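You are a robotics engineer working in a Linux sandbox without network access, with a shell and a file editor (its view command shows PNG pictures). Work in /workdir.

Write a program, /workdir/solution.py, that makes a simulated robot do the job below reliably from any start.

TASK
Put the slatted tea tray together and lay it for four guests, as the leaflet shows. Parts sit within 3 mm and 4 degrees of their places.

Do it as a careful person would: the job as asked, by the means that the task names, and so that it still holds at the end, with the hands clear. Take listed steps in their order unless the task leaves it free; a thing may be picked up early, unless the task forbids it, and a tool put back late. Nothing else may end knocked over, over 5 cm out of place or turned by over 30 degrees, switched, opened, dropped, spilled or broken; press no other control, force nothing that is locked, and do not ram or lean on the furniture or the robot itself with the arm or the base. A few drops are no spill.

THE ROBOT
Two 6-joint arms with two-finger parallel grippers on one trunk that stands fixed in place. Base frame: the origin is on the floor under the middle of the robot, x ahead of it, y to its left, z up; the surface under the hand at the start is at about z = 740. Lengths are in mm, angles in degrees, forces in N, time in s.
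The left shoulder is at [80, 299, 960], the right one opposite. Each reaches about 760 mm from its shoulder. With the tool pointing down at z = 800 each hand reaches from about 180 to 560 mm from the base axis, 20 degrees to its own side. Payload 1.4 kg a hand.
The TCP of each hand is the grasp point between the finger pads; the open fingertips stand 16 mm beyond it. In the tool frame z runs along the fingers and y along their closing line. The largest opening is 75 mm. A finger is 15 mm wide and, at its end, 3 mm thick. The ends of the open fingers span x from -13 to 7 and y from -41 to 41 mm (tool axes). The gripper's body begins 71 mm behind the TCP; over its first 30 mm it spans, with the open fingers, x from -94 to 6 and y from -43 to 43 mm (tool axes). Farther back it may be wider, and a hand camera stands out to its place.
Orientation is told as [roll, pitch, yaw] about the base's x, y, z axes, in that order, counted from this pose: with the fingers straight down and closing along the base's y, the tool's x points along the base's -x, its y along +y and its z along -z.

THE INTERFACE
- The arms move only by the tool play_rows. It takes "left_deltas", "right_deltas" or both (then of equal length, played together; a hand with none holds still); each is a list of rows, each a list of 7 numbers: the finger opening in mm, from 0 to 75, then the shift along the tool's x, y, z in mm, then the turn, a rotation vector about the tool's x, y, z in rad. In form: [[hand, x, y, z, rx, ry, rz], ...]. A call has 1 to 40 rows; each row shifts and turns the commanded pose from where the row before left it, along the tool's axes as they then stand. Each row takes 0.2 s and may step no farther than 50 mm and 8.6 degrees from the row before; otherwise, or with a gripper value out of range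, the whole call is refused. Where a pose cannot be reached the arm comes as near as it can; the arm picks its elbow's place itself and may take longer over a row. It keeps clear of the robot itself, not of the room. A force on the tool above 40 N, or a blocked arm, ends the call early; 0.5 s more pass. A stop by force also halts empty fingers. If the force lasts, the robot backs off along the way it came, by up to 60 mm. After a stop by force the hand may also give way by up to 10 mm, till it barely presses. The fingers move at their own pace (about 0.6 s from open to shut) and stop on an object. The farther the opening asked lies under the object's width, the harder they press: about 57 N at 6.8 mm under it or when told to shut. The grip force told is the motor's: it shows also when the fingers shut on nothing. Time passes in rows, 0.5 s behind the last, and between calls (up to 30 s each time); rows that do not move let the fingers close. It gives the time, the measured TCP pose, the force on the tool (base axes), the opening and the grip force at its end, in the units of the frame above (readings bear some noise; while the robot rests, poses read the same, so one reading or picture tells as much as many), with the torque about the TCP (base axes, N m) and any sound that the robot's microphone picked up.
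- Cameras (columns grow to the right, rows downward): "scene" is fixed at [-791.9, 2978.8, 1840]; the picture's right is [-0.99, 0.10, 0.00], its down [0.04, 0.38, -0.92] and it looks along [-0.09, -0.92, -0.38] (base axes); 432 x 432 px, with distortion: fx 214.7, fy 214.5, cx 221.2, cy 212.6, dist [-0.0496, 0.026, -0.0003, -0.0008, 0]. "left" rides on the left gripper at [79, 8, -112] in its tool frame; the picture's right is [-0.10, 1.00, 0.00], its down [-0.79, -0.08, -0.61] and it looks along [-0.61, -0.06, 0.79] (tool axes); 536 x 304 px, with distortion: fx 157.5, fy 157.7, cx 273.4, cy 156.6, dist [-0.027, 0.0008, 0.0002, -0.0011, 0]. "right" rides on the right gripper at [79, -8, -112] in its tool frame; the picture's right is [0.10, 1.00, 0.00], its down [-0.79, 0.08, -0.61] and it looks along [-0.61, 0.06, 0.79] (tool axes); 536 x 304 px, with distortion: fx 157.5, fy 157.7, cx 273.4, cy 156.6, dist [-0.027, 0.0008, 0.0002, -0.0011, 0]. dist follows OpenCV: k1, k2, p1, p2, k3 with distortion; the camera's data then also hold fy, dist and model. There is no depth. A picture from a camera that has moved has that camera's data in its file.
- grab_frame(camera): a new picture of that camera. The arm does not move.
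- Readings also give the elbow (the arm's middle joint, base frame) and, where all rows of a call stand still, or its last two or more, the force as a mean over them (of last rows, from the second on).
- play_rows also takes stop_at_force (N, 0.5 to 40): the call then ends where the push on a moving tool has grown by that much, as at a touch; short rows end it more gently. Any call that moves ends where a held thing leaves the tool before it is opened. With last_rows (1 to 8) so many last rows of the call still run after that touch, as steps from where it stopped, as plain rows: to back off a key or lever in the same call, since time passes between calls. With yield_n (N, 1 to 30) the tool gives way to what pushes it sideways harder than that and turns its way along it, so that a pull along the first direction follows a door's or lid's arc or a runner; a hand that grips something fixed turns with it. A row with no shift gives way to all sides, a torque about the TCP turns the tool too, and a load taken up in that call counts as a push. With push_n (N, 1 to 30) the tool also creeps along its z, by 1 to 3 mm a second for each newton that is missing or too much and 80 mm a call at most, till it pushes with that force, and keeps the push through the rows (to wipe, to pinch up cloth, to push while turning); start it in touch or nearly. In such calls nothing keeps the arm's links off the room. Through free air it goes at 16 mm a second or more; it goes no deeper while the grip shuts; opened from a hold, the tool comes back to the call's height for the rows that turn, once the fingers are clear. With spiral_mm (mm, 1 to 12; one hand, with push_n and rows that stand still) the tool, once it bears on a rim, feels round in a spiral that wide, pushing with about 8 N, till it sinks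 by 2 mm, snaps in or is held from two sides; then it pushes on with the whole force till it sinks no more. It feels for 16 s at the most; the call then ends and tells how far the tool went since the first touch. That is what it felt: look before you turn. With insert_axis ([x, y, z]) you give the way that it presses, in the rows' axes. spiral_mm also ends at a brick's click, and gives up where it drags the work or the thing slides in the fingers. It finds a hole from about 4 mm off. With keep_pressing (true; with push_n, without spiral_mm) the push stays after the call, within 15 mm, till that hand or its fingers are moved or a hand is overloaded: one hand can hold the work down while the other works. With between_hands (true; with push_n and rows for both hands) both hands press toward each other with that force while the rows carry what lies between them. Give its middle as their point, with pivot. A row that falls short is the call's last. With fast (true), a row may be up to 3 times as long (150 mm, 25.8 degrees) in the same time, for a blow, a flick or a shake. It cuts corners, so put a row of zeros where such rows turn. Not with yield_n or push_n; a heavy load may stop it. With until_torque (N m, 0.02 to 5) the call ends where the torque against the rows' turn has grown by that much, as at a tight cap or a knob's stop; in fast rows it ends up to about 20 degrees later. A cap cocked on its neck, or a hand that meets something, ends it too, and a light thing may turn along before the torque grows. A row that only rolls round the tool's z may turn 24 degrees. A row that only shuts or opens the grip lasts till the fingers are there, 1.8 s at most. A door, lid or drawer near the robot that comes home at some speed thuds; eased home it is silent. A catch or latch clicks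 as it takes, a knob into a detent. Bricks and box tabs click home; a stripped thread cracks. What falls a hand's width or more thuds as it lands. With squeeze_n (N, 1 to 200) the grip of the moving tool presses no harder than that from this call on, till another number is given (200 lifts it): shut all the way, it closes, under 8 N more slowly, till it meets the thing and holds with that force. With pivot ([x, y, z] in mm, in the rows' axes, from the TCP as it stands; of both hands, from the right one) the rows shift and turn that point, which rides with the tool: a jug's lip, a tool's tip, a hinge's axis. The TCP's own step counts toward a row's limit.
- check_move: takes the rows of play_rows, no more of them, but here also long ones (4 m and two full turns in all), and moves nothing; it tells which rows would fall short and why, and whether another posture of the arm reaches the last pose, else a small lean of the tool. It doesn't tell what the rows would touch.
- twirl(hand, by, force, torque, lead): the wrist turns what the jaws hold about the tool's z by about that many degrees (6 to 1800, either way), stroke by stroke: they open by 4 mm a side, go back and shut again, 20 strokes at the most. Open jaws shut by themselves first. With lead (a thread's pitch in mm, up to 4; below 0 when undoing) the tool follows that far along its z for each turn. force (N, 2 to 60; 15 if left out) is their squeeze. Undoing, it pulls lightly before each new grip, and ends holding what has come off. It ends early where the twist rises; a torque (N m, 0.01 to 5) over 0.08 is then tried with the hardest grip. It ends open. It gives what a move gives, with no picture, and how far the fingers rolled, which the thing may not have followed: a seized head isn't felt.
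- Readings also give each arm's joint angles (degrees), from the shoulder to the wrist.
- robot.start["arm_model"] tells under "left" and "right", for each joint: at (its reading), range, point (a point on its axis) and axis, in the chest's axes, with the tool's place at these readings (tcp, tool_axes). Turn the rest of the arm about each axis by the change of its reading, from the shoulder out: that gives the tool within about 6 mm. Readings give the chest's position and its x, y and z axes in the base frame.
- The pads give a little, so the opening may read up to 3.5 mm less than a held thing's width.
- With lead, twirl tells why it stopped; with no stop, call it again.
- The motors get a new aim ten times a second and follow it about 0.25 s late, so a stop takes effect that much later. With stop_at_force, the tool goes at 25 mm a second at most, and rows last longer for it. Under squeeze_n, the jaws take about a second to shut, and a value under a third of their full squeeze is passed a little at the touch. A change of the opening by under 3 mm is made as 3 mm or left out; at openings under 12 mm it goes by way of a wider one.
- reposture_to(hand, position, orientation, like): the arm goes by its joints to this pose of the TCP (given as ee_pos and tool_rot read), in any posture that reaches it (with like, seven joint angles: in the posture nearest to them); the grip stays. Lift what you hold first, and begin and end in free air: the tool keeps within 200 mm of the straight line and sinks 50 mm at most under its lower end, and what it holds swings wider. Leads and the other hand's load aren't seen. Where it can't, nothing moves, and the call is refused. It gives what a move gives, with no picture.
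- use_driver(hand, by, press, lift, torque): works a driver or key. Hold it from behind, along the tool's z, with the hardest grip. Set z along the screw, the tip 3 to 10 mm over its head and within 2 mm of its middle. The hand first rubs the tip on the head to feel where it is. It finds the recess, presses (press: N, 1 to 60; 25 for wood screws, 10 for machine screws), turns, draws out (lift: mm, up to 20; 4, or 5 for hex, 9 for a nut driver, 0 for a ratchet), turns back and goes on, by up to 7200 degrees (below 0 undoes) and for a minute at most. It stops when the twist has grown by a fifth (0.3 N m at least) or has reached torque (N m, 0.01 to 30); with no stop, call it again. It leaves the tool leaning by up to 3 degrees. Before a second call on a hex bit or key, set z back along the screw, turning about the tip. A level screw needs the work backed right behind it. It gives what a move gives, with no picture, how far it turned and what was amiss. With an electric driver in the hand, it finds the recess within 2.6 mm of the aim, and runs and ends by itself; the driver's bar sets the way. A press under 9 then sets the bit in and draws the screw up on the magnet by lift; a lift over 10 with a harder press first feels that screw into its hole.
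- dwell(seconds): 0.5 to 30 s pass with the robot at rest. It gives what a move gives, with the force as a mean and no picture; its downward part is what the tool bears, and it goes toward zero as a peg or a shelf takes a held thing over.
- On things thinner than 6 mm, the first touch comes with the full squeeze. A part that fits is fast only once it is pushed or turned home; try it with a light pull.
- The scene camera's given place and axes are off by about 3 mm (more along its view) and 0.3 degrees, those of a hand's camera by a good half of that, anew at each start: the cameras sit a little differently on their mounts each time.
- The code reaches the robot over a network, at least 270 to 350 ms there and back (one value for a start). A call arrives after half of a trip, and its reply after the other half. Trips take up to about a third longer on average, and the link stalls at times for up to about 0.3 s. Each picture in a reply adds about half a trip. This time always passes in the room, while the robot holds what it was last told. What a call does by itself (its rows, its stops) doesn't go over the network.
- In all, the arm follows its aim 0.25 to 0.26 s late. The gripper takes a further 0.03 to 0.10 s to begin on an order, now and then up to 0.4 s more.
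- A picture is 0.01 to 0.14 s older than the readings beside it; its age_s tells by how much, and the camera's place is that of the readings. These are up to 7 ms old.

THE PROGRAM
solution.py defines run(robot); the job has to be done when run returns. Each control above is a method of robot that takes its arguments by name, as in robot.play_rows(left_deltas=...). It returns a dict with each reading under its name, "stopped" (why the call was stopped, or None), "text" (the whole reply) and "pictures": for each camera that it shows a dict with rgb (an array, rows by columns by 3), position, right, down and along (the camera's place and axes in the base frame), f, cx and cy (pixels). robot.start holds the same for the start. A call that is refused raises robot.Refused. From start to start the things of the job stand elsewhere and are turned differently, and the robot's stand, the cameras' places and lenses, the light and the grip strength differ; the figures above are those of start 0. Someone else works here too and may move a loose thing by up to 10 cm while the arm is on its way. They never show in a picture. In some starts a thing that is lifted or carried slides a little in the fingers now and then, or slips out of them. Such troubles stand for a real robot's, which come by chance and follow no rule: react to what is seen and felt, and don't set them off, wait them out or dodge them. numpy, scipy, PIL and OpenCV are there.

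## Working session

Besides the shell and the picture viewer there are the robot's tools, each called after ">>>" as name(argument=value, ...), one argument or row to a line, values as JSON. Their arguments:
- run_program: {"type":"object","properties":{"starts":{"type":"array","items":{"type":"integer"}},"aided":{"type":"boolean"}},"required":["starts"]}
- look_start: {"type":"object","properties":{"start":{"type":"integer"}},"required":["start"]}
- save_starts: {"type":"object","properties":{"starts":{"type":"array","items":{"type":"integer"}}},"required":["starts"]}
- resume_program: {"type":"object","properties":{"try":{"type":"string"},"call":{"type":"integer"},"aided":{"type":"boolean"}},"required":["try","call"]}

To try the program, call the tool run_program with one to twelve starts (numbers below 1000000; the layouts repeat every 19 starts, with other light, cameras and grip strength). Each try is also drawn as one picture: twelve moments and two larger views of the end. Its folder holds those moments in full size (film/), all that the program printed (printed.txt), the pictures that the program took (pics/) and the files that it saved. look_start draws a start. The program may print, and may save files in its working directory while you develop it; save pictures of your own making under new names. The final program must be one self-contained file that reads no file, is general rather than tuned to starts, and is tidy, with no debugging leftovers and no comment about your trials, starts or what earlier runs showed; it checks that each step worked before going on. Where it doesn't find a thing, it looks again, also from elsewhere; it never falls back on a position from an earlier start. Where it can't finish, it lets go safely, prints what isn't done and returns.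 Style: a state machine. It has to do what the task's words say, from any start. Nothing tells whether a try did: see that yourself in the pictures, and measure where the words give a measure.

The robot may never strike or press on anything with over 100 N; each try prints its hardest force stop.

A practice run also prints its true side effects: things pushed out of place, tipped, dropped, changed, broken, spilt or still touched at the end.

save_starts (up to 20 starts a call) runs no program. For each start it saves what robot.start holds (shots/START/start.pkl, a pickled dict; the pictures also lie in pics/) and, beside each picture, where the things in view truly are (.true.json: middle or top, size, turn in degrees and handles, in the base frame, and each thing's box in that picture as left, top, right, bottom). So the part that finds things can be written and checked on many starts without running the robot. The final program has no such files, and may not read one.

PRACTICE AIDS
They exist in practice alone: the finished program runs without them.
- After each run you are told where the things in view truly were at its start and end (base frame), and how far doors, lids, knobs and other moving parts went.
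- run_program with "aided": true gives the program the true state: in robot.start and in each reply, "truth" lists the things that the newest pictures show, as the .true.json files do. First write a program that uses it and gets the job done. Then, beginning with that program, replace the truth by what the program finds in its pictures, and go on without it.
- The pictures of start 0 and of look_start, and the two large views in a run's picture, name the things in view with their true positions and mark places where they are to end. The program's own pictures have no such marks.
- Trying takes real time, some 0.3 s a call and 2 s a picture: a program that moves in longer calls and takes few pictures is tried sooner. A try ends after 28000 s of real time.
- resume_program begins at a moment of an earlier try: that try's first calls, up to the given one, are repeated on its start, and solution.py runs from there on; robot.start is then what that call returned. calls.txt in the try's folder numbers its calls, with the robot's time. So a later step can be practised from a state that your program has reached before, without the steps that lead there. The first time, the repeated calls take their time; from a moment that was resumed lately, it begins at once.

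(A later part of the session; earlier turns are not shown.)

>>> run_program(
  starts=[113,117,132,136,116,123,144,142,151,155,138,129],
  aided=true,
)

```text
start 113: the program ran to its end; ended at 1981 s after 1301 calls; force stops 0; side effects: none; picture: runs/029_start113/film.png
truly, at the start (base frame, mm): drip pan middle [438.0, 601.0, 752.0], turned 178.0 degrees; slat middle [316.0, 18.0, 746.0], turned 4.0 degrees; slat middle [387.0, 71.0, 746.0], turned -2.0 degrees; slat middle [451.0, 67.0, 746.0], turned 12.0 degrees; slat middle [521.0, 86.0, 746.0], turned -1.0 degrees; slat middle [601.0, 156.0, 746.0], turned -2.0 degrees; slat middle [681.0, 2.0, 746.0], turned -20.0 degrees; clay teapot middle [432.0, 872.0, 768.0], turned 176.0 degrees; clay teapot lid middle [401.0, 767.0, 754.0], turned 119.0 degrees; tea pitcher middle [373.0, -137.0, 773.0], turned -28.0 degrees; tea sieve middle [495.0, -146.0, 753.0], turned -13.0 degrees; tasting cup middle [671.0, 670.0, 756.0], turned -177.0 degrees; tasting cup middle [571.0, 397.0, 756.0], turned -86.0 degrees; tasting cup middle [573.0, 472.0, 756.0], turned 21.0 degrees; tea tray frame middle [420.0, 350.0, 764.0], turned -90.0 degrees
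truly, at the end (base frame, mm): drip pan middle [420.0, 349.0, 760.0], turned -90.0 degrees; slat middle [421.0, 450.0, 782.0], turned 90.0 degrees; slat middle [421.0, 410.0, 782.0], turned 90.0 degrees; slat middle [421.0, 370.0, 782.0], turned 90.0 degrees; slat middle [421.0, 330.0, 782.0], turned 90.0 degrees; slat middle [421.0, 293.0, 785.0], turned -92.0 degrees; slat middle [420.0, 250.0, 782.0], turned -90.0 degrees; clay teapot middle [455.0, 408.0, 816.0], turned -90.0 degrees; clay teapot lid middle [455.0, 409.0, 851.0], turned 116.0 degrees; tea pitcher middle [458.0, 290.0, 823.0], turned 94.0 degrees; tea sieve middle [460.0, 289.0, 855.0], turned 12.0 degrees; tasting cup middle [374.0, 256.0, 804.0], turned -105.0 degrees; tasting cup middle [373.0, 442.0, 804.0], turned 47.0 degrees; tasting cup middle [373.0, 380.0, 804.0], turned -149.0 degrees; tasting cup middle [373.0, 322.0, 807.0], turned 14.0 degrees; tea tray frame middle [420.0, 350.0, 764.0], turned -90.0 degrees
SUMMARY troubles 3 states 259 [('pitcher', 4), ('cup 3', 8)] undone ['cup 3']

start 117: the program ran to its end; ended at 1494 s after 1003 calls; force stops 0; side effects: none; picture: runs/029_start117/film.png
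truly, at the start (base frame, mm): drip pan middle [644.0, 195.0, 752.0], turned -52.0 degrees; slat middle [209.0, -121.0, 746.0], turned -52.0 degrees; slat middle [236.0, -198.0, 746.0], turned -44.0 degrees; slat middle [342.0, -176.0, 746.0], turned -47.0 degrees; slat middle [354.0, -240.0, 746.0], turned -49.0 degrees; slat middle [423.0, -276.0, 746.0], turned -47.0 degrees; slat middle [465.0, -411.0, 746.0], turned 32.0 degrees; clay teapot middle [802.0, 307.0, 768.0], turned 14.0 degrees; clay teapot lid middle [694.0, 362.0, 754.0], turned 7.0 degrees; tea pitcher middle [413.0, -466.0, 773.0], turned -47.0 degrees; tea sieve middle [253.0, -379.0, 753.0], turned 44.0 degrees; tasting cup middle [699.0, 1.0, 756.0], turned 34.0 degrees; tasting cup middle [635.0, -73.0, 756.0], turned -37.0 degrees; tasting cup middle [593.0, -151.0, 756.0], turned -35.0 degrees; tasting cup middle [531.0, -193.0, 756.0], turned -120.0 degrees; tea tray frame middle [474.0, 21.0, 764.0], turned -135.0 degrees
truly, at the end (base frame, mm): drip pan middle [475.0, 22.0, 760.0], turned -135.0 degrees; slat middle [403.0, -49.0, 782.0], turned -135.0 degrees; slat middle [545.0, 91.0, 782.0], turned 45.0 degrees; slat middle [517.0, 63.0, 782.0], turned 45.0 degrees; slat middle [488.0, 35.0, 782.0], turned 45.0 degrees; slat middle [459.0, 6.0, 782.0], turned -135.0 degrees; slat middle [431.0, -21.0, 782.0], turned 45.0 degrees; clay teapot middle [540.0, 38.0, 816.0], turned -135.0 degrees; clay teapot lid middle [541.0, 38.0, 851.0], turned -4.0 degrees; tea pitcher middle [455.0, -46.0, 821.0], turned 45.0 degrees; tea sieve middle [454.0, -47.0, 853.0], turned -73.0 degrees; tasting cup middle [373.0, -11.0, 804.0], turned 107.0 degrees; tasting cup middle [418.0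, 32.0, 804.0], turned 37.0 degrees; tasting cup middle [463.0, 76.0, 804.0], turned 10.0 degrees; tasting cup middle [506.0, 122.0, 804.0], turned -77.0 degrees
SUMMARY troubles 5 states 217 [('drip pan', 2)] undone []

start 132: the program ran to its end; ended at 1271 s after 807 calls; force stops 0; side effects: none; picture: runs/029_start132/film.png
truly, at the start (base frame, mm): drip pan middle [438.0, 601.0, 752.0], turned 178.0 degrees; slat middle [316.0, 18.0, 746.0], turned 4.0 degrees; slat middle [387.0, 71.0, 746.0], turned -2.0 degrees; slat middle [451.0, 67.0, 746.0], turned 12.0 degrees; slat middle [521.0, 86.0, 746.0], turned -1.0 degrees; slat middle [601.0, 156.0, 746.0], turned -2.0 degrees; slat middle [681.0, 2.0, 746.0], turned -20.0 degrees; clay teapot middle [432.0, 872.0, 768.0], turned 176.0 degrees; clay teapot lid middle [401.0, 767.0, 754.0], turned 119.0 degrees; tea pitcher middle [373.0, -137.0, 773.0], turned -28.0 degrees; tea sieve middle [495.0, -146.0, 753.0], turned -13.0 degrees; tasting cup middle [671.0, 670.0, 756.0], turned -177.0 degrees; tasting cup middle [571.0, 397.0, 756.0], turned -86.0 degrees; tasting cup middle [555.0, 290.0, 756.0], turned 78.0 degrees; tasting cup middle [573.0, 472.0, 756.0], turned 21.0 degrees; tea tray frame middle [420.0, 350.0, 764.0], turned -90.0 degrees
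truly, at the end (base frame, mm): drip pan middle [419.0, 350.0, 760.0], turned -90.0 degrees; slat middle [420.0, 370.0, 782.0], turned 90.0 degrees; slat middle [420.0, 449.0, 782.0], turned 90.0 degrees; slat middle [419.0, 410.0, 782.0], turned 90.0 degrees; slat middle [419.0, 330.0, 782.0], turned 90.0 degrees; slat middle [419.0, 291.0, 782.0], turned -90.0 degrees; slat middle [421.0, 251.0, 782.0], turned -90.0 degrees; clay teapot middle [456.0, 409.0, 816.0], turned -90.0 degrees; clay teapot lid middle [455.0, 410.0, 851.0], turned 117.0 degrees; tea pitcher middle [456.0, 289.0, 821.0], turned 89.0 degrees; tea sieve middle [456.0, 289.0, 853.0], turned -151.0 degrees; tasting cup middle [373.0, 257.0, 804.0], turned -111.0 degrees; tasting cup middle [373.0, 443.0, 804.0], turned 47.0 degrees; tasting cup middle [371.0, 381.0, 804.0], turned -149.0 degrees; tasting cup middle [372.0, 319.0, 804.0], turned -16.0 degrees; tea tray frame middle [420.0, 350.0, 764.0], turned -90.0 degrees
SUMMARY troubles 2 states 188 [('cup 2', 2), ('cup 3', 2)] undone []

start 136: the program ran to its end; ended at 1806 s after 1182 calls; force stops 0; side effects: none; picture: runs/029_start136/film.png
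truly, at the start (base frame, mm): drip pan middle [644.0, 195.0, 752.0], turned -52.0 degrees; slat middle [209.0, -121.0, 746.0], turned -52.0 degrees; slat middle [236.0, -198.0, 746.0], turned -44.0 degrees; slat middle [342.0, -176.0, 746.0], turned -47.0 degrees; slat middle [354.0, -240.0, 746.0], turned -49.0 degrees; slat middle [423.0, -276.0, 746.0], turned -47.0 degrees; slat middle [465.0, -411.0, 746.0], turned 32.0 degrees; clay teapot middle [802.0, 307.0, 768.0], turned 14.0 degrees; clay teapot lid middle [694.0, 362.0, 754.0], turned 7.0 degrees; tea pitcher middle [413.0, -466.0, 773.0], turned -47.0 degrees; tea sieve middle [253.0, -379.0, 753.0], turned 44.0 degrees; tasting cup middle [699.0, 1.0, 756.0], turned 34.0 degrees; tasting cup middle [635.0, -73.0, 756.0], turned -37.0 degrees; tasting cup middle [593.0, -151.0, 756.0], turned -35.0 degrees; tasting cup middle [531.0, -193.0, 756.0], turned -120.0 degrees; tea tray frame middle [474.0, 21.0, 764.0], turned -135.0 degrees
truly, at the end (base frame, mm): drip pan middle [474.0, 22.0, 760.0], turned -135.0 degrees; slat middle [403.0, -48.0, 782.0], turned -135.0 degrees; slat middle [546.0, 92.0, 782.0], turned 45.0 degrees; slat middle [517.0, 64.0, 782.0], turned 45.0 degrees; slat middle [488.0, 36.0, 782.0], turned 45.0 degrees; slat middle [459.0, 7.0, 782.0], turned -135.0 degrees; slat middle [432.0, -20.0, 782.0], turned 45.0 degrees; clay teapot middle [541.0, 37.0, 816.0], turned -135.0 degrees; clay teapot lid middle [541.0, 38.0, 851.0], turned -7.0 degrees; tea pitcher middle [455.0, -46.0, 821.0], turned 45.0 degrees; tea sieve middle [455.0, -47.0, 853.0], turned -73.0 degrees; tasting cup middle [374.0, -11.0, 804.0], turned 18.0 degrees; tasting cup middle [419.0,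 34.0, 804.0], turned -4.0 degrees; tasting cup middle [462.0, 77.0, 804.0], turned 18.0 degrees; tasting cup middle [505.0, 120.0, 804.0], turned 63.0 degrees
SUMMARY troubles 1 states 218 [('drip pan', 2), ('slat 1', 2), ('cup 2', 2)] undone []

start 116: the program ran to its end; ended at 1277 s after 841 calls; force stops 0; side effects: none; picture: runs/029_start116/film.png
truly, at the start (base frame, mm): drip pan middle [357.0, 591.0, 752.0], turned 5.0 degrees; slat middle [243.0, 313.0, 746.0], turned 3.0 degrees; slat middle [292.0, 78.0, 746.0], turned -15.0 degrees; slat middle [402.0, 83.0, 746.0], turned -6.0 degrees; slat middle [462.0, 94.0, 746.0], turned 1.0 degrees; slat middle [526.0, 107.0, 746.0], turned -6.0 degrees; slat middle [583.0, 84.0, 746.0], turned 1.0 degrees; clay teapot middle [462.0, 853.0, 768.0], turned -55.0 degrees; clay teapot lid middle [547.0, 677.0, 754.0], turned -93.0 degrees; tea pitcher middle [472.0, -67.0, 773.0], turned -78.0 degrees; tea sieve middle [312.0, -89.0, 753.0], turned 176.0 degrees; tasting cup middle [565.0, 609.0, 756.0], turned -2.0 degrees; tasting cup middle [571.0, 290.0, 756.0], turned 39.0 degrees; tasting cup middle [559.0, 412.0, 756.0], turned -119.0 degrees; tasting cup middle [647.0, 12.0, 756.0], turned 113.0 degrees; tea tray frame middle [370.0, 350.0, 764.0], turned -90.0 degrees
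truly, at the end (base frame, mm): drip pan middle [369.0, 349.0, 760.0], turned 90.0 degrees; slat middle [369.0, 250.0, 782.0], turned 90.0 degrees; slat middle [370.0, 450.0, 782.0], turned 90.0 degrees; slat middle [369.0, 410.0, 782.0], turned 90.0 degrees; slat middle [370.0, 370.0, 782.0], turned 90.0 degrees; slat middle [371.0, 330.0, 782.0], turned 90.0 degrees; slat middle [370.0, 290.0, 782.0], turned 90.0 degrees; clay teapot middle [406.0, 410.0, 816.0], turned -90.0 degrees; clay teapot lid middle [405.0, 412.0, 851.0], turned 98.0 degrees; tea pitcher middle [405.0, 289.0, 821.0], turned 64.0 degrees; tea sieve middle [405.0, 289.0, 853.0], turned -166.0 degrees; tasting cup middle [321.0, 320.0, 804.0], turned -94.0 degrees; tasting cup middle [321.0, 381.0, 804.0], turned 78.0 degrees; tasting cup middle [322.0, 442.0, 804.0], turned -66.0 degrees; tasting cup middle [323.0, 258.0, 804.0], turned -30.0 degrees; tea tray frame middle [370.0, 350.0, 764.0], turned -90.0 degrees
SUMMARY troubles 2 states 193 [('cup 1', 2), ('cup 3', 2)] undone []

start 123: the program ran to its end; ended at 1197 s after 807 calls; force stops 0; side effects: none; picture: runs/029_start123/film.png
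truly, at the start (base frame, mm): drip pan middle [416.0, 614.0, 752.0], turned -5.0 degrees; slat middle [332.0, 116.0, 746.0], turned -9.0 degrees; slat middle [394.0, 86.0, 746.0], turned 1.0 degrees; slat middle [449.0, 118.0, 746.0], turned -4.0 degrees; slat middle [512.0, 88.0, 746.0], turned 5.0 degrees; slat middle [571.0, 105.0, 746.0], turned -2.0 degrees; slat middle [654.0, 59.0, 746.0], turned -10.0 degrees; clay teapot middle [535.0, 779.0, 768.0], turned 47.0 degrees; clay teapot lid middle [369.0, 786.0, 754.0], turned 151.0 degrees; tea pitcher middle [382.0, -199.0, 773.0], turned -89.0 degrees; tea sieve middle [354.0, -56.0, 753.0], turned 117.0 degrees; tasting cup middle [618.0, 531.0, 756.0], turned 151.0 degrees; tasting cup middle [556.0, 438.0, 756.0], turned -106.0 degrees; tasting cup middle [665.0, 318.0, 756.0], turned -96.0 degrees; tasting cup middle [590.0, 350.0, 756.0], turned -89.0 degrees; tea tray frame middle [420.0, 350.0, 764.0], turned -90.0 degrees
truly, at the end (base frame, mm): drip pan middle [419.0, 350.0, 760.0], turned 90.0 degrees; slat middle [419.0, 449.0, 782.0], turned 90.0 degrees; slat middle [421.0, 370.0, 782.0], turned 90.0 degrees; slat middle [419.0, 410.0, 782.0], turned 90.0 degrees; slat middle [421.0, 330.0, 782.0], turned 90.0 degrees; slat middle [419.0, 290.0, 782.0], turned -90.0 degrees; slat middle [420.0, 250.0, 782.0], turned 90.0 degrees; clay teapot middle [455.0, 409.0, 816.0], turned -90.0 degrees; clay teapot lid middle [454.0, 410.0, 851.0], turned 138.0 degrees; tea pitcher middle [455.0, 288.0, 821.0], turned 90.0 degrees; tea sieve middle [456.0, 289.0, 853.0], turned 36.0 degrees; tasting cup middle [374.0, 257.0, 804.0], turned -170.0 degrees; tasting cup middle [374.0, 382.0, 804.0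], turned -26.0 degrees; tasting cup middle [374.0, 319.0, 804.0], turned -146.0 degrees; tasting cup middle [373.0, 443.0, 804.0], turned 82.0 degrees; tea tray frame middle [420.0, 350.0, 764.0], turned -90.0 degrees
SUMMARY troubles 0 states 156 [('cup 2', 2)] undone []

start 144: the program ran to its end; ended at 966 s after 648 calls; force stops 0; side effects: none; picture: runs/029_start144/film.png
truly, at the start (base frame, mm): drip pan middle [361.0, -9.0, 752.0], turned 1.0 degrees; slat middle [233.0, -534.0, 746.0], turned -1.0 degrees; slat middle [299.0, -519.0, 746.0], turned 2.0 degrees; slat middle [359.0, -507.0, 746.0], turned -5.0 degrees; slat middle [414.0, -531.0, 746.0], turned -1.0 degrees; slat middle [470.0, -535.0, 746.0], turned 5.0 degrees; slat middle [544.0, -501.0, 746.0], turned -4.0 degrees; clay teapot middle [456.0, 217.0, 768.0], turned -73.0 degrees; clay teapot lid middle [298.0, 162.0, 754.0], turned -74.0 degrees; tea pitcher middle [401.0, -684.0, 773.0], turned 139.0 degrees; tea sieve middle [302.0, -736.0, 753.0], turned -25.0 degrees; tasting cup middle [529.0, -97.0, 756.0], turned 149.0 degrees; tasting cup middle [473.0, -281.0, 756.0], turned 136.0 degrees; tasting cup middle [517.0, -362.0, 756.0], turned -6.0 degrees; tea tray frame middle [320.0, -250.0, 764.0], turned -90.0 degrees
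truly, at the end (base frame, mm): drip pan middle [322.0, -249.0, 760.0], turned 90.0 degrees; slat middle [320.0, -270.0, 782.0], turned 90.0 degrees; slat middle [320.0, -150.0, 782.0], turned 90.0 degrees; slat middle [320.0, -190.0, 782.0], turned 90.0 degrees; slat middle [320.0, -230.0, 782.0], turned 90.0 degrees; slat middle [320.0, -309.0, 782.0], turned 90.0 degrees; slat middle [319.0, -349.0, 782.0], turned 90.0 degrees; clay teapot middle [354.0, -190.0, 816.0], turned -90.0 degrees; tea pitcher middle [355.0, -310.0, 821.0], turned 91.0 degrees; tea sieve middle [355.0, -309.0, 853.0], turned 107.0 degrees; tasting cup middle [273.0, -343.0, 804.0], turned -82.0 degrees; tasting cup middle [273.0, -282.0, 804.0], turned -68.0 degrees; tasting cup middle [273.0, -157.0, 804.0], turned 156.0 degrees; tasting cup middle [273.0, -218.0, 804.0], turned 27.0 degrees; tea tray frame middle [320.0, -250.0, 764.0], turned -90.0 degrees
SUMMARY troubles 0 states 142 [('pitcher', 2), ('teapot', 2)] undone []

start 142: the program ran to its end; ended at 1135 s after 768 calls; force stops 0; side effects: none; picture: runs/029_start142/film.png
truly, at the start (base frame, mm): drip pan middle [416.0, 614.0, 752.0], turned -5.0 degrees; slat middle [332.0, 116.0, 746.0], turned -9.0 degrees; slat middle [394.0, 86.0, 746.0], turned 1.0 degrees; slat middle [449.0, 118.0, 746.0], turned -4.0 degrees; slat middle [512.0, 88.0, 746.0], turned 5.0 degrees; slat middle [571.0, 105.0, 746.0], turned -2.0 degrees; slat middle [654.0, 59.0, 746.0], turned -10.0 degrees; clay teapot middle [535.0, 779.0, 768.0], turned 47.0 degrees; clay teapot lid middle [369.0, 786.0, 754.0], turned 151.0 degrees; tea pitcher middle [382.0, -199.0, 773.0], turned -89.0 degrees; tea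 sieve middle [354.0, -56.0, 753.0], turned 117.0 degrees; tasting cup middle [618.0, 531.0, 756.0], turned 151.0 degrees; tasting cup middle [556.0, 438.0, 756.0], turned -106.0 degrees; tasting cup middle [665.0, 318.0, 756.0], turned -96.0 degrees; tasting cup middle [590.0, 350.0, 756.0], turned -89.0 degrees; tea tray frame middle [420.0, 350.0, 764.0], turned -90.0 degrees
truly, at the end (base frame, mm): drip pan middle [421.0, 350.0, 760.0], turned 90.0 degrees; slat middle [421.0, 450.0, 782.0], turned 90.0 degrees; slat middle [421.0, 370.0, 782.0], turned 90.0 degrees; slat middle [419.0, 410.0, 782.0], turned 90.0 degrees; slat middle [421.0, 330.0, 782.0], turned 90.0 degrees; slat middle [419.0, 290.0, 782.0], turned -90.0 degrees; slat middle [420.0, 251.0, 782.0], turned 90.0 degrees; clay teapot middle [455.0, 409.0, 816.0], turned -90.0 degrees; clay teapot lid middle [454.0, 410.0, 851.0], turned 144.0 degrees; tea pitcher middle [455.0, 289.0, 821.0], turned 90.0 degrees; tea sieve middle [455.0, 289.0, 853.0], turned -153.0 degrees; tasting cup middle [374.0, 257.0, 804.0], turned 170.0 degrees; tasting cup middle [373.0, 381.0, 804.0], turned -157.0 degrees; tasting cup middle [374.0, 320.0, 804.0], turned -146.0 degrees; tasting cup middle [373.0, 443.0, 804.0], turned 101.0 degrees; tea tray frame middle [420.0, 350.0, 764.0], turned -90.0 degrees
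SUMMARY troubles 0 states 166 [('cup 4', 2)] undone []

start 151: the program ran to its end; ended at 1413 s after 903 calls; force stops 0; side effects: none; picture: runs/029_start151/film.png
truly, at the start (base frame, mm): drip pan middle [438.0, 601.0, 752.0], turned 178.0 degrees; slat middle [316.0, 18.0, 746.0], turned 4.0 degrees; slat middle [387.0, 71.0, 746.0], turned -2.0 degrees; slat middle [451.0, 67.0, 746.0], turned 12.0 degrees; slat middle [521.0, 86.0, 746.0], turned -1.0 degrees; slat middle [601.0, 156.0, 746.0], turned -2.0 degrees; slat middle [681.0, 2.0, 746.0], turned -20.0 degrees; clay teapot middle [432.0, 872.0, 768.0], turned 176.0 degrees; clay teapot lid middle [401.0, 767.0, 754.0], turned 119.0 degrees; tea pitcher middle [373.0, -137.0, 773.0], turned -28.0 degrees; tea sieve middle [495.0, -146.0, 753.0], turned -13.0 degrees; tasting cup middle [671.0, 670.0, 756.0], turned -177.0 degrees; tasting cup middle [571.0, 397.0, 756.0], turned -86.0 degrees; tasting cup middle [555.0, 290.0, 756.0], turned 78.0 degrees; tasting cup middle [573.0, 472.0, 756.0], turned 21.0 degrees; tea tray frame middle [420.0, 350.0, 764.0], turned -90.0 degrees
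truly, at the end (base frame, mm): drip pan middle [419.0, 349.0, 760.0], turned -90.0 degrees; slat middle [420.0, 371.0, 782.0], turned 90.0 degrees; slat middle [419.0, 411.0, 782.0], turned 90.0 degrees; slat middle [421.0, 450.0, 782.0], turned 90.0 degrees; slat middle [420.0, 331.0, 782.0], turned 90.0 degrees; slat middle [419.0, 291.0, 782.0], turned 90.0 degrees; slat middle [419.0, 252.0, 782.0], turned -90.0 degrees; clay teapot middle [455.0, 409.0, 816.0], turned -90.0 degrees; clay teapot lid middle [453.0, 411.0, 851.0], turned 121.0 degrees; tea pitcher middle [454.0, 291.0, 821.0], turned 90.0 degrees; tea sieve middle [454.0, 291.0, 853.0], turned -140.0 degrees; tasting cup middle [373.0, 258.0, 804.0], turned -35.0 degrees; tasting cup middle [372.0, 444.0, 804.0], turned -158.0 degrees; tasting cup middle [372.0, 381.0, 804.0], turned -149.0 degrees; tasting cup middle [373.0, 319.0, 804.0], turned 14.0 degrees; tea tray frame middle [420.0, 351.0, 764.0], turned -90.0 degrees
SUMMARY troubles 2 states 187 [('cup 1', 3)] undone []

start 155: the program ran to its end; ended at 1442 s after 960 calls; force stops 0; side effects: none; picture: runs/029_start155/film.png
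truly, at the start (base frame, mm): drip pan middle [644.0, 195.0, 752.0], turned -52.0 degrees; slat middle [209.0, -121.0, 746.0], turned -52.0 degrees; slat middle [236.0, -198.0, 746.0], turned -44.0 degrees; slat middle [342.0, -176.0, 746.0], turned -47.0 degrees; slat middle [354.0, -240.0, 746.0], turned -49.0 degrees; slat middle [423.0, -276.0, 746.0], turned -47.0 degrees; slat middle [465.0, -411.0, 746.0], turned 32.0 degrees; clay teapot middle [802.0, 307.0, 768.0], turned 14.0 degrees; clay teapot lid middle [694.0, 362.0, 754.0], turned 7.0 degrees; tea pitcher middle [413.0, -466.0, 773.0], turned -47.0 degrees; tea sieve middle [253.0, -379.0, 753.0], turned 44.0 degrees; tasting cup middle [699.0, 1.0, 756.0], turned 34.0 degrees; tasting cup middle [635.0, -73.0, 756.0], turned -37.0 degrees; tasting cup middle [593.0, -151.0, 756.0], turned -35.0 degrees; tasting cup middle [531.0, -193.0, 756.0], turned -120.0 degrees; tea tray frame middle [474.0, 21.0, 764.0], turned -135.0 degrees
truly, at the end (base frame, mm): drip pan middle [474.0, 23.0, 760.0], turned -135.0 degrees; slat middle [403.0, -49.0, 782.0], turned -135.0 degrees; slat middle [545.0, 91.0, 782.0], turned 45.0 degrees; slat middle [517.0, 63.0, 782.0], turned 45.0 degrees; slat middle [489.0, 35.0, 782.0], turned 45.0 degrees; slat middle [459.0, 7.0, 782.0], turned -135.0 degrees; slat middle [432.0, -21.0, 782.0], turned 45.0 degrees; clay teapot middle [540.0, 37.0, 816.0], turned -137.0 degrees; clay teapot lid middle [540.0, 38.0, 851.0], turned -6.0 degrees; tea pitcher middle [456.0, -45.0, 821.0], turned 42.0 degrees; tea sieve middle [456.0, -46.0, 853.0], turned -76.0 degrees; tasting cup middle [373.0, -11.0, 804.0], turned 38.0 degrees; tasting cup middle [419.0,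 33.0, 804.0], turned 38.0 degrees; tasting cup middle [461.0, 77.0, 804.0], turned 20.0 degrees; tasting cup middle [505.0, 121.0, 804.0], turned 15.0 degrees
SUMMARY troubles 4 states 216 [('drip pan', 2), ('cup 2', 2)] undone []

start 138: the program ran to its end; ended at 1523 s after 888 calls; force stops 0; side effects: none; picture: runs/029_start138/film.png
truly, at the start (base frame, mm): drip pan middle [382.0, 601.0, 752.0], turned 0.0 degrees; slat middle [260.0, 108.0, 746.0], turned 15.0 degrees; slat middle [344.0, 53.0, 746.0], turned 169.0 degrees; slat middle [408.0, 20.0, 746.0], turned -179.0 degrees; slat middle [471.0, 106.0, 746.0], turned -1.0 degrees; slat middle [525.0, 91.0, 746.0], turned 1.0 degrees; slat middle [615.0, 12.0, 746.0], turned -25.0 degrees; clay teapot middle [388.0, 793.0, 768.0], turned -15.0 degrees; clay teapot lid middle [285.0, 768.0, 754.0], turned -4.0 degrees; tea pitcher middle [486.0, -49.0, 773.0], turned 67.0 degrees; tea sieve middle [427.0, -156.0, 753.0], turned -174.0 degrees; tasting cup middle [596.0, 521.0, 756.0], turned 88.0 degrees; tasting cup middle [535.0, 404.0, 756.0], turned -154.0 degrees; tasting cup middle [537.0, 309.0, 756.0], turned -78.0 degrees; tasting cup middle [600.0, 232.0, 756.0], turned -113.0 degrees; tea tray frame middle [370.0, 350.0, 764.0], turned -90.0 degrees
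truly, at the end (base frame, mm): slat middle [371.0, 450.0, 782.0], turned 90.0 degrees; tea tray frame middle [370.0, 350.0, 764.0], turned -90.0 degrees; jasmine middle [425.0, -690.0, 758.0], turned -65.0 degrees; oolong middle [355.0, -775.0, 758.0], turned -90.0 degrees
SUMMARY troubles 0 states 143 [('cup 3', 0), ('cup 4', 0)] undone ['sieve', 'cup 3', 'cup 4']

start 129: the program ran to its end; ended at 1001 s after 652 calls; force stops 0; side effects: none; picture: runs/029_start129/film.png
truly, at the start (base frame, mm): drip pan middle [373.0, 626.0, 752.0], turned -3.0 degrees; slat middle [286.0, 114.0, 746.0], turned 8.0 degrees; slat middle [352.0, 89.0, 746.0], turned 0.0 degrees; slat middle [412.0, 102.0, 746.0], turned -3.0 degrees; slat middle [470.0, 107.0, 746.0], turned 5.0 degrees; slat middle [526.0, 82.0, 746.0], turned 3.0 degrees; slat middle [662.0, 7.0, 746.0], turned -128.0 degrees; clay teapot middle [376.0, 779.0, 768.0], turned -42.0 degrees; clay teapot lid middle [633.0, 619.0, 754.0], turned 2.0 degrees; tea pitcher middle [503.0, -83.0, 773.0], turned 50.0 degrees; tea sieve middle [305.0, -74.0, 753.0], turned -69.0 degrees; tasting cup middle [578.0, 542.0, 756.0], turned -98.0 degrees; tasting cup middle [502.0, 392.0, 756.0], turned -90.0 degrees; tasting cup middle [587.0, 470.0, 756.0], turned 4.0 degrees; tasting cup middle [578.0, 384.0, 756.0], turned 115.0 degrees; tea tray frame middle [370.0, 350.0, 764.0], turned -90.0 degrees
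truly, at the end (base frame, mm): drip pan middle [370.0, 350.0, 760.0], turned 90.0 degrees; slat middle [371.0, 450.0, 782.0], turned 90.0 degrees; slat middle [370.0, 410.0, 782.0], turned 90.0 degrees; slat middle [370.0, 370.0, 782.0], turned 90.0 degrees; slat middle [370.0, 330.0, 782.0], turned 90.0 degrees; slat middle [369.0, 290.0, 782.0], turned 90.0 degrees; slat middle [371.0, 250.0, 782.0], turned -90.0 degrees; clay teapot middle [406.0, 410.0, 816.0], turned -90.0 degrees; clay teapot lid middle [407.0, 411.0, 851.0], turned -87.0 degrees; tea pitcher middle [407.0, 289.0, 821.0], turned 90.0 degrees; tea sieve middle [405.0, 289.0, 853.0], turned -57.0 degrees; tasting cup middle [323.0, 258.0, 804.0], turned -47.0 degrees; tasting cup middle [322.0, 442.0, 804.0], turned -49.0 degrees; tasting cup middle [324.0, 319.0, 804.0], turned -94.0 degrees; tasting cup middle [323.0, 381.0, 804.0], turned -54.0 degrees; tea tray frame middle [370.0, 350.0, 764.0], turned -90.0 degrees
SUMMARY troubles 0 states 148 [('cup 4', 2)] undone []
```

```bash
cd /workdir; wc -l src/*.py; cat src/g_job.py
```

```text
   100 src/a_geometry.py
   330 src/b_shapes.py
   242 src/c_vision.py
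   236 src/d_arm.py
   522 src/e_world.py
   340 src/f_planner.py
   426 src/g_job.py
    69 src/z_dev.py
  2265 total

# --------------------------------------------------------------------------------------------------------------- job

PATIENCE = 450


class Goal:
    """A place that the leaflet gives for a part, in the axes of what it sits on. From `entry` above it the way down is
    narrow, and `play` is how closely the part has to be lined up there. Once let go it may be `within` of the place."""

    def __init__(self, name, shape, base, place, entry, play, within=2.3):
        self.name, self.shape, self.base, self.place = name, shape, base, place
        self.entry, self.play, self.within = entry, play, within
        self.gap = 2.5 if shape is SLAT and base else 4.5
        self.part, self.tries, self.done = None, 0, False

    @property
    def pose(self):
        return self.place if self.base is None else self.base.pose @ self.place

    def misses(self, part):
        """How far a part is off sideways, in height, in turn and in lean."""
        off = inverse(self.pose) @ part.pose
        return length(off[:2, 3]), off[2, 3], abs(wrap(heading(off), self.shape.period)) if self.shape.period else 0.0, lean(off)

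    def is_met_by(self, part, allowance=0.0):
        if part.lost:
            return False
        aside, above, turned, leaning = self.misses(part)
        within = min(2.7, self.within + 0.3 * self.tries + allowance)
        return aside < within and turned < within + 0.7 and abs(above) < 3 and leaning < 4


def on_table(shape, spot):
    return Goal("table", shape, None, spot, 8, 3.0)


def leaflet_steps(world):
    frame, top = world.frame, FRAME.height
    (teapot,), (pitcher,) = world.of(TEAPOT), world.of(PITCHER)
    return [Goal("drip pan", PAN, frame, flat(0, 0, FRAME.floor), 19, 1.2, 1.6),
            *[Goal(f"slat {i + 1}", SLAT, frame, flat(40 * i - 100, 0, FRAME.ledge_top), 16, 0.7) for i in range(6)],
            Goal("pitcher", PITCHER, frame, flat(60, 35, top, 180), 7, 0.9, 1.3),
            Goal("teapot", TEAPOT, frame, flat(-60, 35, top), 7, 0.9, 1.3),
            Goal("sieve", SIEVE, pitcher, flat(0, 0, PITCHER.height - SIEVE.plug), 18, 0.9),
            Goal("lid", LID, teapot, flat(0, 0, TEAPOT.height - LID.plug), 13, 0.8),
            *[Goal(f"cup {i + 1}", CUP, frame, flat(62 * i - 93, -47, top), 7, 1.0, 1.3) for i in range(4)]]


class Job:
    """The state machine: each state is a method that returns the next one."""

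    def __init__(self, robot):
        self.robot, self.hands = robot, [Hand(robot, "left"), Hand(robot, "right")]
        self.world = World(self.hands)
        self.goals = leaflet_steps(self.world)
        self.hand, self.parked = self.hands[0], set()
        self.goal = self.stop = self.part = self.grips = self.grip = self.turn = None
        self.banned, self.searches = [], 0

    def run(self):
        state, patience = self.survey, PATIENCE
        while state and patience > -10:
            patience -= 1
            try:
                state = state() if patience else self.give_up
            except Trouble as trouble:
                print(f"{state.__name__}: {trouble}")
                state = self.recover if patience > 0 and state not in (self.give_up, self.finish) else self.give_up
                patience = patience if state == self.recover else min(patience, 0)
        undone = [goal.name for goal in self.goals if not goal.done]
        print("Not done: " + ", ".join(undone) if undone else "The tray is laid.")

    # ---- states

    def survey(self):
        for hand in self.hands:
            hand.anchor(hand.q)
            self.world.look(hand, self.robot.start["pictures"][hand.side])
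        for hand in self.hands:
            self.sweep(hand, 480, (-40, -5, 30, 65))
        for spin in (-70, 70) if not self.world.frame.lost else ():
            self.view(self.world.frame.pose[:3, 3], 270, spin)
        return self.choose

    def choose(self):
        """Take the first step that is not done, or no longer, and the part for it that is easiest to get."""
        for goal in self.goals:
            if goal.done and goal.shape not in (PAN, SLAT) and goal.part.in_view:
                goal.done = goal.is_met_by(goal.part, 1.0)
        goal = next((goal for goal in self.goals if not goal.done), None)
        if goal is None:
            return self.inspect
        if goal is not self.goal:
            self.goal, self.banned, self.searches = goal, [], 0
        taken = [other.part for other in self.goals if other.done]
        parts = [part for part in self.world.of(goal.shape) if part not in taken and not part.lost]
        if goal.base.lost or not parts:
            return self.search
        for other, part in product(self.goals, parts):
            if other.shape is goal.shape and not other.done and other.is_met_by(part):
                self.settle(other, part)
                return self.choose
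        if goal.tries > 7:
            return self.give_up
        target = goal.pose
        plans = {part: Planner(self.world, part).plan(target, self.banned) for part in parts}
        self.part = min(plans, key=lambda part: plans[part].cost - 1000 * part.astray - 40 * (part is self.part))
        plan, load = plans[self.part], self.world.load_on(self.part)
        if load:
            self.part, plan = load, Planner(self.world, load).plan(load.pose, self.banned, direct=False)
        if plan.cost == np.inf:
            print(f"no way to take the {self.part.shape.name} to its place")
            self.part.misses += 1
            return self.search
        if self.part.hits < 2:
            return self.confirm
        _, hand, self.grips, self.grip, spot = plan
        self.stop = None if spot is None else goal if spot is target else on_table(self.part.shape, spot)
        self.use(hand)
        return self.reach

    def confirm(self):
        """Look from a safe height at a part that has been seen only once, before the hand comes down near it."""
        self.part.hits += 1
        self.view(self.part.middle, 250)
        return self.choose

    def search(self):
        """Look for what is missing: from all sides where it was last, as it may have fallen over, then all over the table."""
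        self.searches += 1
        if self.searches > 8:
            return self.give_up
        wanted = [part.shape for part in (self.goal, self.goal.base, self.part) if part]
        lost = [part for part in self.world.parts if part.lost and part.shape in wanted]
        for part, attempt in product(lost, range(2)):
            if part.lost and part.local is not None:
                pictures = self.circle(part, 36 * attempt + 13 * self.searches)
                self.world.locate(part, self.hand, pictures)
        for hand in self.hands:
            if not lost or any(part.lost for part in lost):
                pictures = self.sweep(hand, (620, 260, 430)[self.searches % 3], np.arange(-70, 95, 32) + 5 * self.searches)
                for part in lost:
                    self.world.locate(part, hand, pictures)
        return self.choose

    def reach(self):
        """Bring the open hand over the part and make sure that the part is still there."""
        hand, part, grips = self.hand, self.part, self.grips
        planner, planned = Planner(self.world, part), part.pose
        hand.opening = planner.pick_opening(grips)
        expected = planner.pick_costs(hand, grips, part.resting, hand.opening)[self.grip]
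        self.banned.append((hand, grips, self.grip))
        hand.follow(Planner(self.world).route(hand, raised(self.grasp_pose(), self.entry() + 40)))
        for _ in range(2):
            self.world.check_heading(hand, self.world.look(hand), part)
            if part.in_view or part.lost or part.fallen:
                break
            hand.rise(25)
        else:
            part.misses += 1
        if part.lost or differ(part.shape, planned, part.pose, 15, 12):
            self.banned.pop()
            return self.choose
        costs = Planner(self.world, part).pick_costs(hand, grips, part.resting, hand.opening)
        if costs[self.grip] == np.inf or costs[self.grip] > expected + 30 and len(self.banned) < 3:
            return self.choose
        return self.grasp

    def grasp(self):
        hand, part, grips, world = self.hand, self.part, self.grips, self.world
        if not self.line_up(lambda: raised(self.grasp_pose(), self.entry()), 2.0, 4):
            raise Trouble(f"the {part.shape.name} is not where it was")
        self.line_up(self.grasp_pose, 1.5, 4)
        hand.fingers(0, squeeze_n=grips.squeeze)
        if not self.holds():
            raise Trouble(f"the fingers closed to {hand.width} mm on the {part.shape.name}")
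        self.banned.pop()
        for goal in self.goals:
            goal.done &= goal.part is not part
        world.attach(part, hand)
        part.misses = 0
        world.blur(part, (1, 1.5, 0.7, 1, 1, 1.5))
        give = difference(grips.approach[self.grip], grips.held[self.grip])
        options = [inverse(nudge(give * share)) @ part.local for share in (1, 0.66, 0.33, 0)]
        hand.rise(max(35, self.goal.entry + 15), 40)
        if length(give) > 1:
            part.local = options[0]
            world.find_in_hand(hand, hand.picture(), part, options)
            world.blur(part, LOOSE / 2)
        return self.carry

    def carry(self):
        """Bring the part over its next stop, unless it has come to sit so in the fingers that it cannot go there."""
        hand, part, stop = self.hand, self.part, self.stop
        self.world.look(hand)
        self.check_hold()
        if stop is None or stop.base and (stop.base.lost or lean(part.local @ self.grips.held[self.grip]) > 15):
            return self.put_aside
        planner, held = Planner(self.world, part), part.local
        self.turn = planner.turn_for(hand, stop.pose, self.grips.release)
        if self.turn is None:
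            return self.put_aside
        hand.follow(planner.route(hand, raised(self.place_pose(), stop.entry + (32 if part.shape is PAN else 18))), 110)
        self.world.blur(part, (1, 0.2, 1, 0.3, 1.5, 0.3))
        self.world.look(hand)
        self.check_hold()
        if stop.base and stop.base.lost or differ(part.shape, held, part.local, 12, 10):
            return self.carry
        return self.set_down if stop.base else self.set_aside

    def put_aside(self):
        """Find a spot on the table for a held part that cannot go to its place as it is held."""
        spot = Planner(self.world, self.part).spot_for(self.hand, self.grips.release)
        if spot is None:
            self.lay_down()
            return self.search
        self.stop = on_table(self.part.shape, spot)
        return self.carry

    def set_aside(self):
        """Lower the part onto the table; one that has to be let go leaning tips upright by itself."""
        hand = self.hand
        self.line_up(lambda: raised(self.place_pose(), self.stop.entry), self.stop.play, 3)
        self.check_hold()
        if not hand.held_up:
            hand.shift(raised(self.place_pose(), -3.5), 14, learn=False)
            self.world.look(hand)
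        if lean(self.stop.pose) < 3:
            return self.let_go
        self.world.drop(self.part)
        hand.fingers(self.grips.release)
        hand.shift(raised(hand.pose @ flat(0, 0, -25), 5), 20, learn=False)
        hand.rise(50)
        return self.search

    def set_down(self):
        """Line the part up just over its place and lower it, until it is seen to sit there."""
        hand, part, stop = self.hand, self.part, self.stop
        stop.tries += 1
        if part.shape is PAN:
            self.line_up(lambda: raised(self.place_pose(), FRAME.height - FRAME.floor + 3), 3.0, 3)
        for attempt in range(5):
            steady = self.line_up(lambda: raised(self.place_pose(), stop.entry), stop.play, 6)
            self.check_hold()
            if hand.held_up:
                hand.rise(30, 30)
                break
            if not steady:
                raise Trouble(f"the {part.shape.name} or its place has shifted")
            hand.shift(raised(self.place_pose(), -3.5), 14, learn=False)
            self.world.look(hand)
            if stop.entry > 10 and stop.misses(part)[1] > stop.gap:
                self.feel_in()
            aside, above, turned, _ = stop.misses(part)
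            if above < stop.gap and aside < stop.within + 0.15 * attempt and turned < 1.5 + stop.play:
                return self.let_go
            if attempt == 4 and aside < 4 and above < 12:
                return self.let_go
            hand.rise(stop.entry + 6, 30)
            self.world.look(hand)
        self.banned.append((hand, self.grips, self.grip))
        return self.put_aside

    def let_go(self):
        hand, part, stop = self.hand, self.part, self.stop
        sits = stop.misses(part)[1] < stop.gap and not hand.held_up
        self.world.attach(part, stop.base)
        self.world.blur(part, (0.8, 0.8, 1.5, 1.5, 1.5, 1) if sits else LOOSE)
        if stop.entry < 10 or sits and part.shape is not SLAT:
            self.world.seat(part, stop.place[2, 3] if stop.base else TABLE)
        hand.fingers(self.grips.release)
        hand.rise(self.grips.entry + 8, 30)
        return self.check

    def check(self):
        """Look at the part that was let go from two heights and, if that leaves a doubt, from the sides."""
        hand, part, stop = self.hand, self.part, self.stop
        hand.opening = WIDE_OPEN
        for height in (10, 35):
            hand.rise(height)
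            self.world.check_heading(hand, self.world.look(hand), part)
        for spin in (40, -40):
            if not part.in_view or stop.base and not stop.is_met_by(part):
                self.view(stop.pose[:3, 3], 190, spin)
        return self.choose

    def inspect(self):
        """Look the finished tray over, and go back to whatever has shifted."""
        for x in (-50, 50):
            self.view(apply(self.world.frame.pose, np.array([[x, 0, FRAME.height]]))[0], 220)
        for goal in self.goals:
            goal.done = goal.shape in (PAN, SLAT) or goal.is_met_by(goal.part, 1.0)
        return self.finish if all(goal.done for goal in self.goals) else self.choose

    def finish(self):
        for hand in self.hands:
            self.park(hand)

    def recover(self):
        """After trouble: carry on with a part that is still held, or else open the hand, back off and look again."""
        hand, part = self.hand, self.part
        carried = part and part.parent is hand
        if carried and self.holds():
            self.world.blur(part, LOOSE / 2)
            hand.back_off(20)
            return self.carry
        if carried:
            self.world.drop(part)
            self.searches = 0
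        if hand.opening < WIDE_OPEN:
            hand.fingers(hand.opening or self.grips.opening)
        hand.back_off(np.clip(TABLE + 200 - hand.pose[2, 3], 0, 70))
        hand.opening = WIDE_OPEN
        if carried:
            return self.search
        self.world.look(hand)
        if part and part.local is not None and part.astray and not part.in_view:
            part.misses += 1
        return self.choose

    def give_up(self):
        """Set down what is held, open the hand and move clear."""
        if self.part and self.part.parent is self.hand:
            self.lay_down()
        return self.finish

    # ---- what the states are made of

    def grasp_pose(self):
        return self.part.resting @ self.grips.approach[self.grip]

    def entry(self):
        return self.grips.entry + 22 * (10 < lean(self.part.pose) and isinstance(self.grips, Grips))

    def place_pose(self):
        return self.stop.pose @ self.turn @ inverse(self.part.local)

    def holds(self):
        return -6 < self.hand.width - self.grips.width < (12 if self.grips.least_cost else 3.5) and self.hand.width > 2

    def check_hold(self):
        if not self.holds():
            raise Trouble(f"the {self.part.shape.name} has left the fingers")

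    def settle(self, goal, part):
        goal.part, goal.done, part.covered = part, True, part.shape is PAN
        self.world.attach(part, goal.base)
        self.world.seat(part, goal.place[2, 3])

    def line_up(self, target, play, tries):
        """Move to a pose that the pictures keep correcting; each correction is made on a short way down from above,
        since the joints stick in very small steps. Returns whether the part stayed in its place."""
        hand, first, held_up = self.hand, target(), 0
        for attempt in range(tries):
            if attempt:
                hand.shift(raised(target(), 8), 40, learn=False)
            hand.shift(target(), 25 if attempt else 40)
            self.world.look(hand)
            held_up += hand.held_up
            if held_up > 1 or self.part.lost or length(target()[:3, 3] - first[:3, 3]) > 12:
                return False
            off = target() @ inverse(hand.pose)
            ends = apply(hand.pose, np.zeros((1, 3))) if self.part.parent is not hand else apply(self.part.pose, sole(self.part.shape))
            if length((apply(off, ends) - ends)[:, :2]).max() < play and abs((apply(off, ends) - ends)[:, 2].mean()) < 2:
                break
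        return True

    def feel_in(self):
        """Slide a part that has caught on an edge round its place, bearing lightly on it, so that it drops in."""
        hand, angle = self.hand, np.radians(np.arange(0, 720, 45))
        radius = 3.5 * np.sin(angle / 4) ** 0.5
        way = [flat(r * np.cos(a), r * np.sin(a), -5) @ self.place_pose() for r, a in zip(radius, angle)]
        hand.follow(hand.joints_near(np.array(way + [raised(self.place_pose(), -3)])), 10, learn=False)
        self.world.blur(self.part, (0.7, 0.3, 0.7, 0.5, 2, 0.5))
        self.world.blur(self.stop.base, (1, 1, 0, 0, 0, 0.5))
        self.world.look(hand)

    def lay_down(self):
        """Lower the held part, as it is, onto whatever is under it, and let it go."""
        hand, part = self.hand, self.part
        gap = -Planner(self.world, part).depths(apply(part.pose, part.shape.surface), 0)[0]
        hand.shift(raised(hand.pose, -gap - 1), 25, learn=False)
        self.world.drop(part)
        hand.fingers(self.grips.release)
        hand.rise(self.grips.entry + 20, 30)

    def use(self, hand):
        """Make room for one arm by parking the other."""
        for other in self.hands:
            if other is not hand:
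                self.park(other)
        self.hand = hand
        self.parked.discard(hand)

    def park(self, hand):
        if hand not in self.parked:
            self.hand, hand.opening = hand, WIDE_OPEN
            hand.follow(Planner(self.world).route(hand, flat(205, 510 * hand.sign, 1000, 55 * hand.sign) @ pose(R=DOWN)), 200)
            self.parked.add(hand)

    def view(self, point, height, spin=0.0, hands=None, fallen=None):
        """Look at a point with the nearest hand that can."""
        planner = Planner(self.world)
        for hand in hands or sorted(self.hands, key=lambda hand: length(point - hand.shoulder)):
            tool = planner.viewpoint(hand, point, height, spin)
            if tool is not None:
                self.use(hand)
                hand.opening = WIDE_OPEN
                hand.follow(planner.route(hand, tool), 200)
                return self.world.look(hand, fallen=fallen)

    def circle(self, part, start):
        """Pictures from all round the place where a lost part is thought to be."""
        middle, fallen = part.middle, None if part is self.world.frame else part.shape
        views = [self.view(middle + turn(2, start + 72 * i) @ (75, 0, 0), 230, 20 * i - 40, fallen=fallen) for i in range(5)]
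        return list(filter(None, views))

    def sweep(self, hand, radius, bearings):
        """Pictures along an arc round a shoulder."""
        points = turn(2, hand.sign * np.array(bearings)) @ (radius, 0, TABLE - hand.shoulder[2]) + hand.shoulder
        return list(filter(None, [self.view(point, 330, hands=[hand]) for point in points if self.world.among_kit(point)]))


def run(robot):
    Job(robot).run()
```

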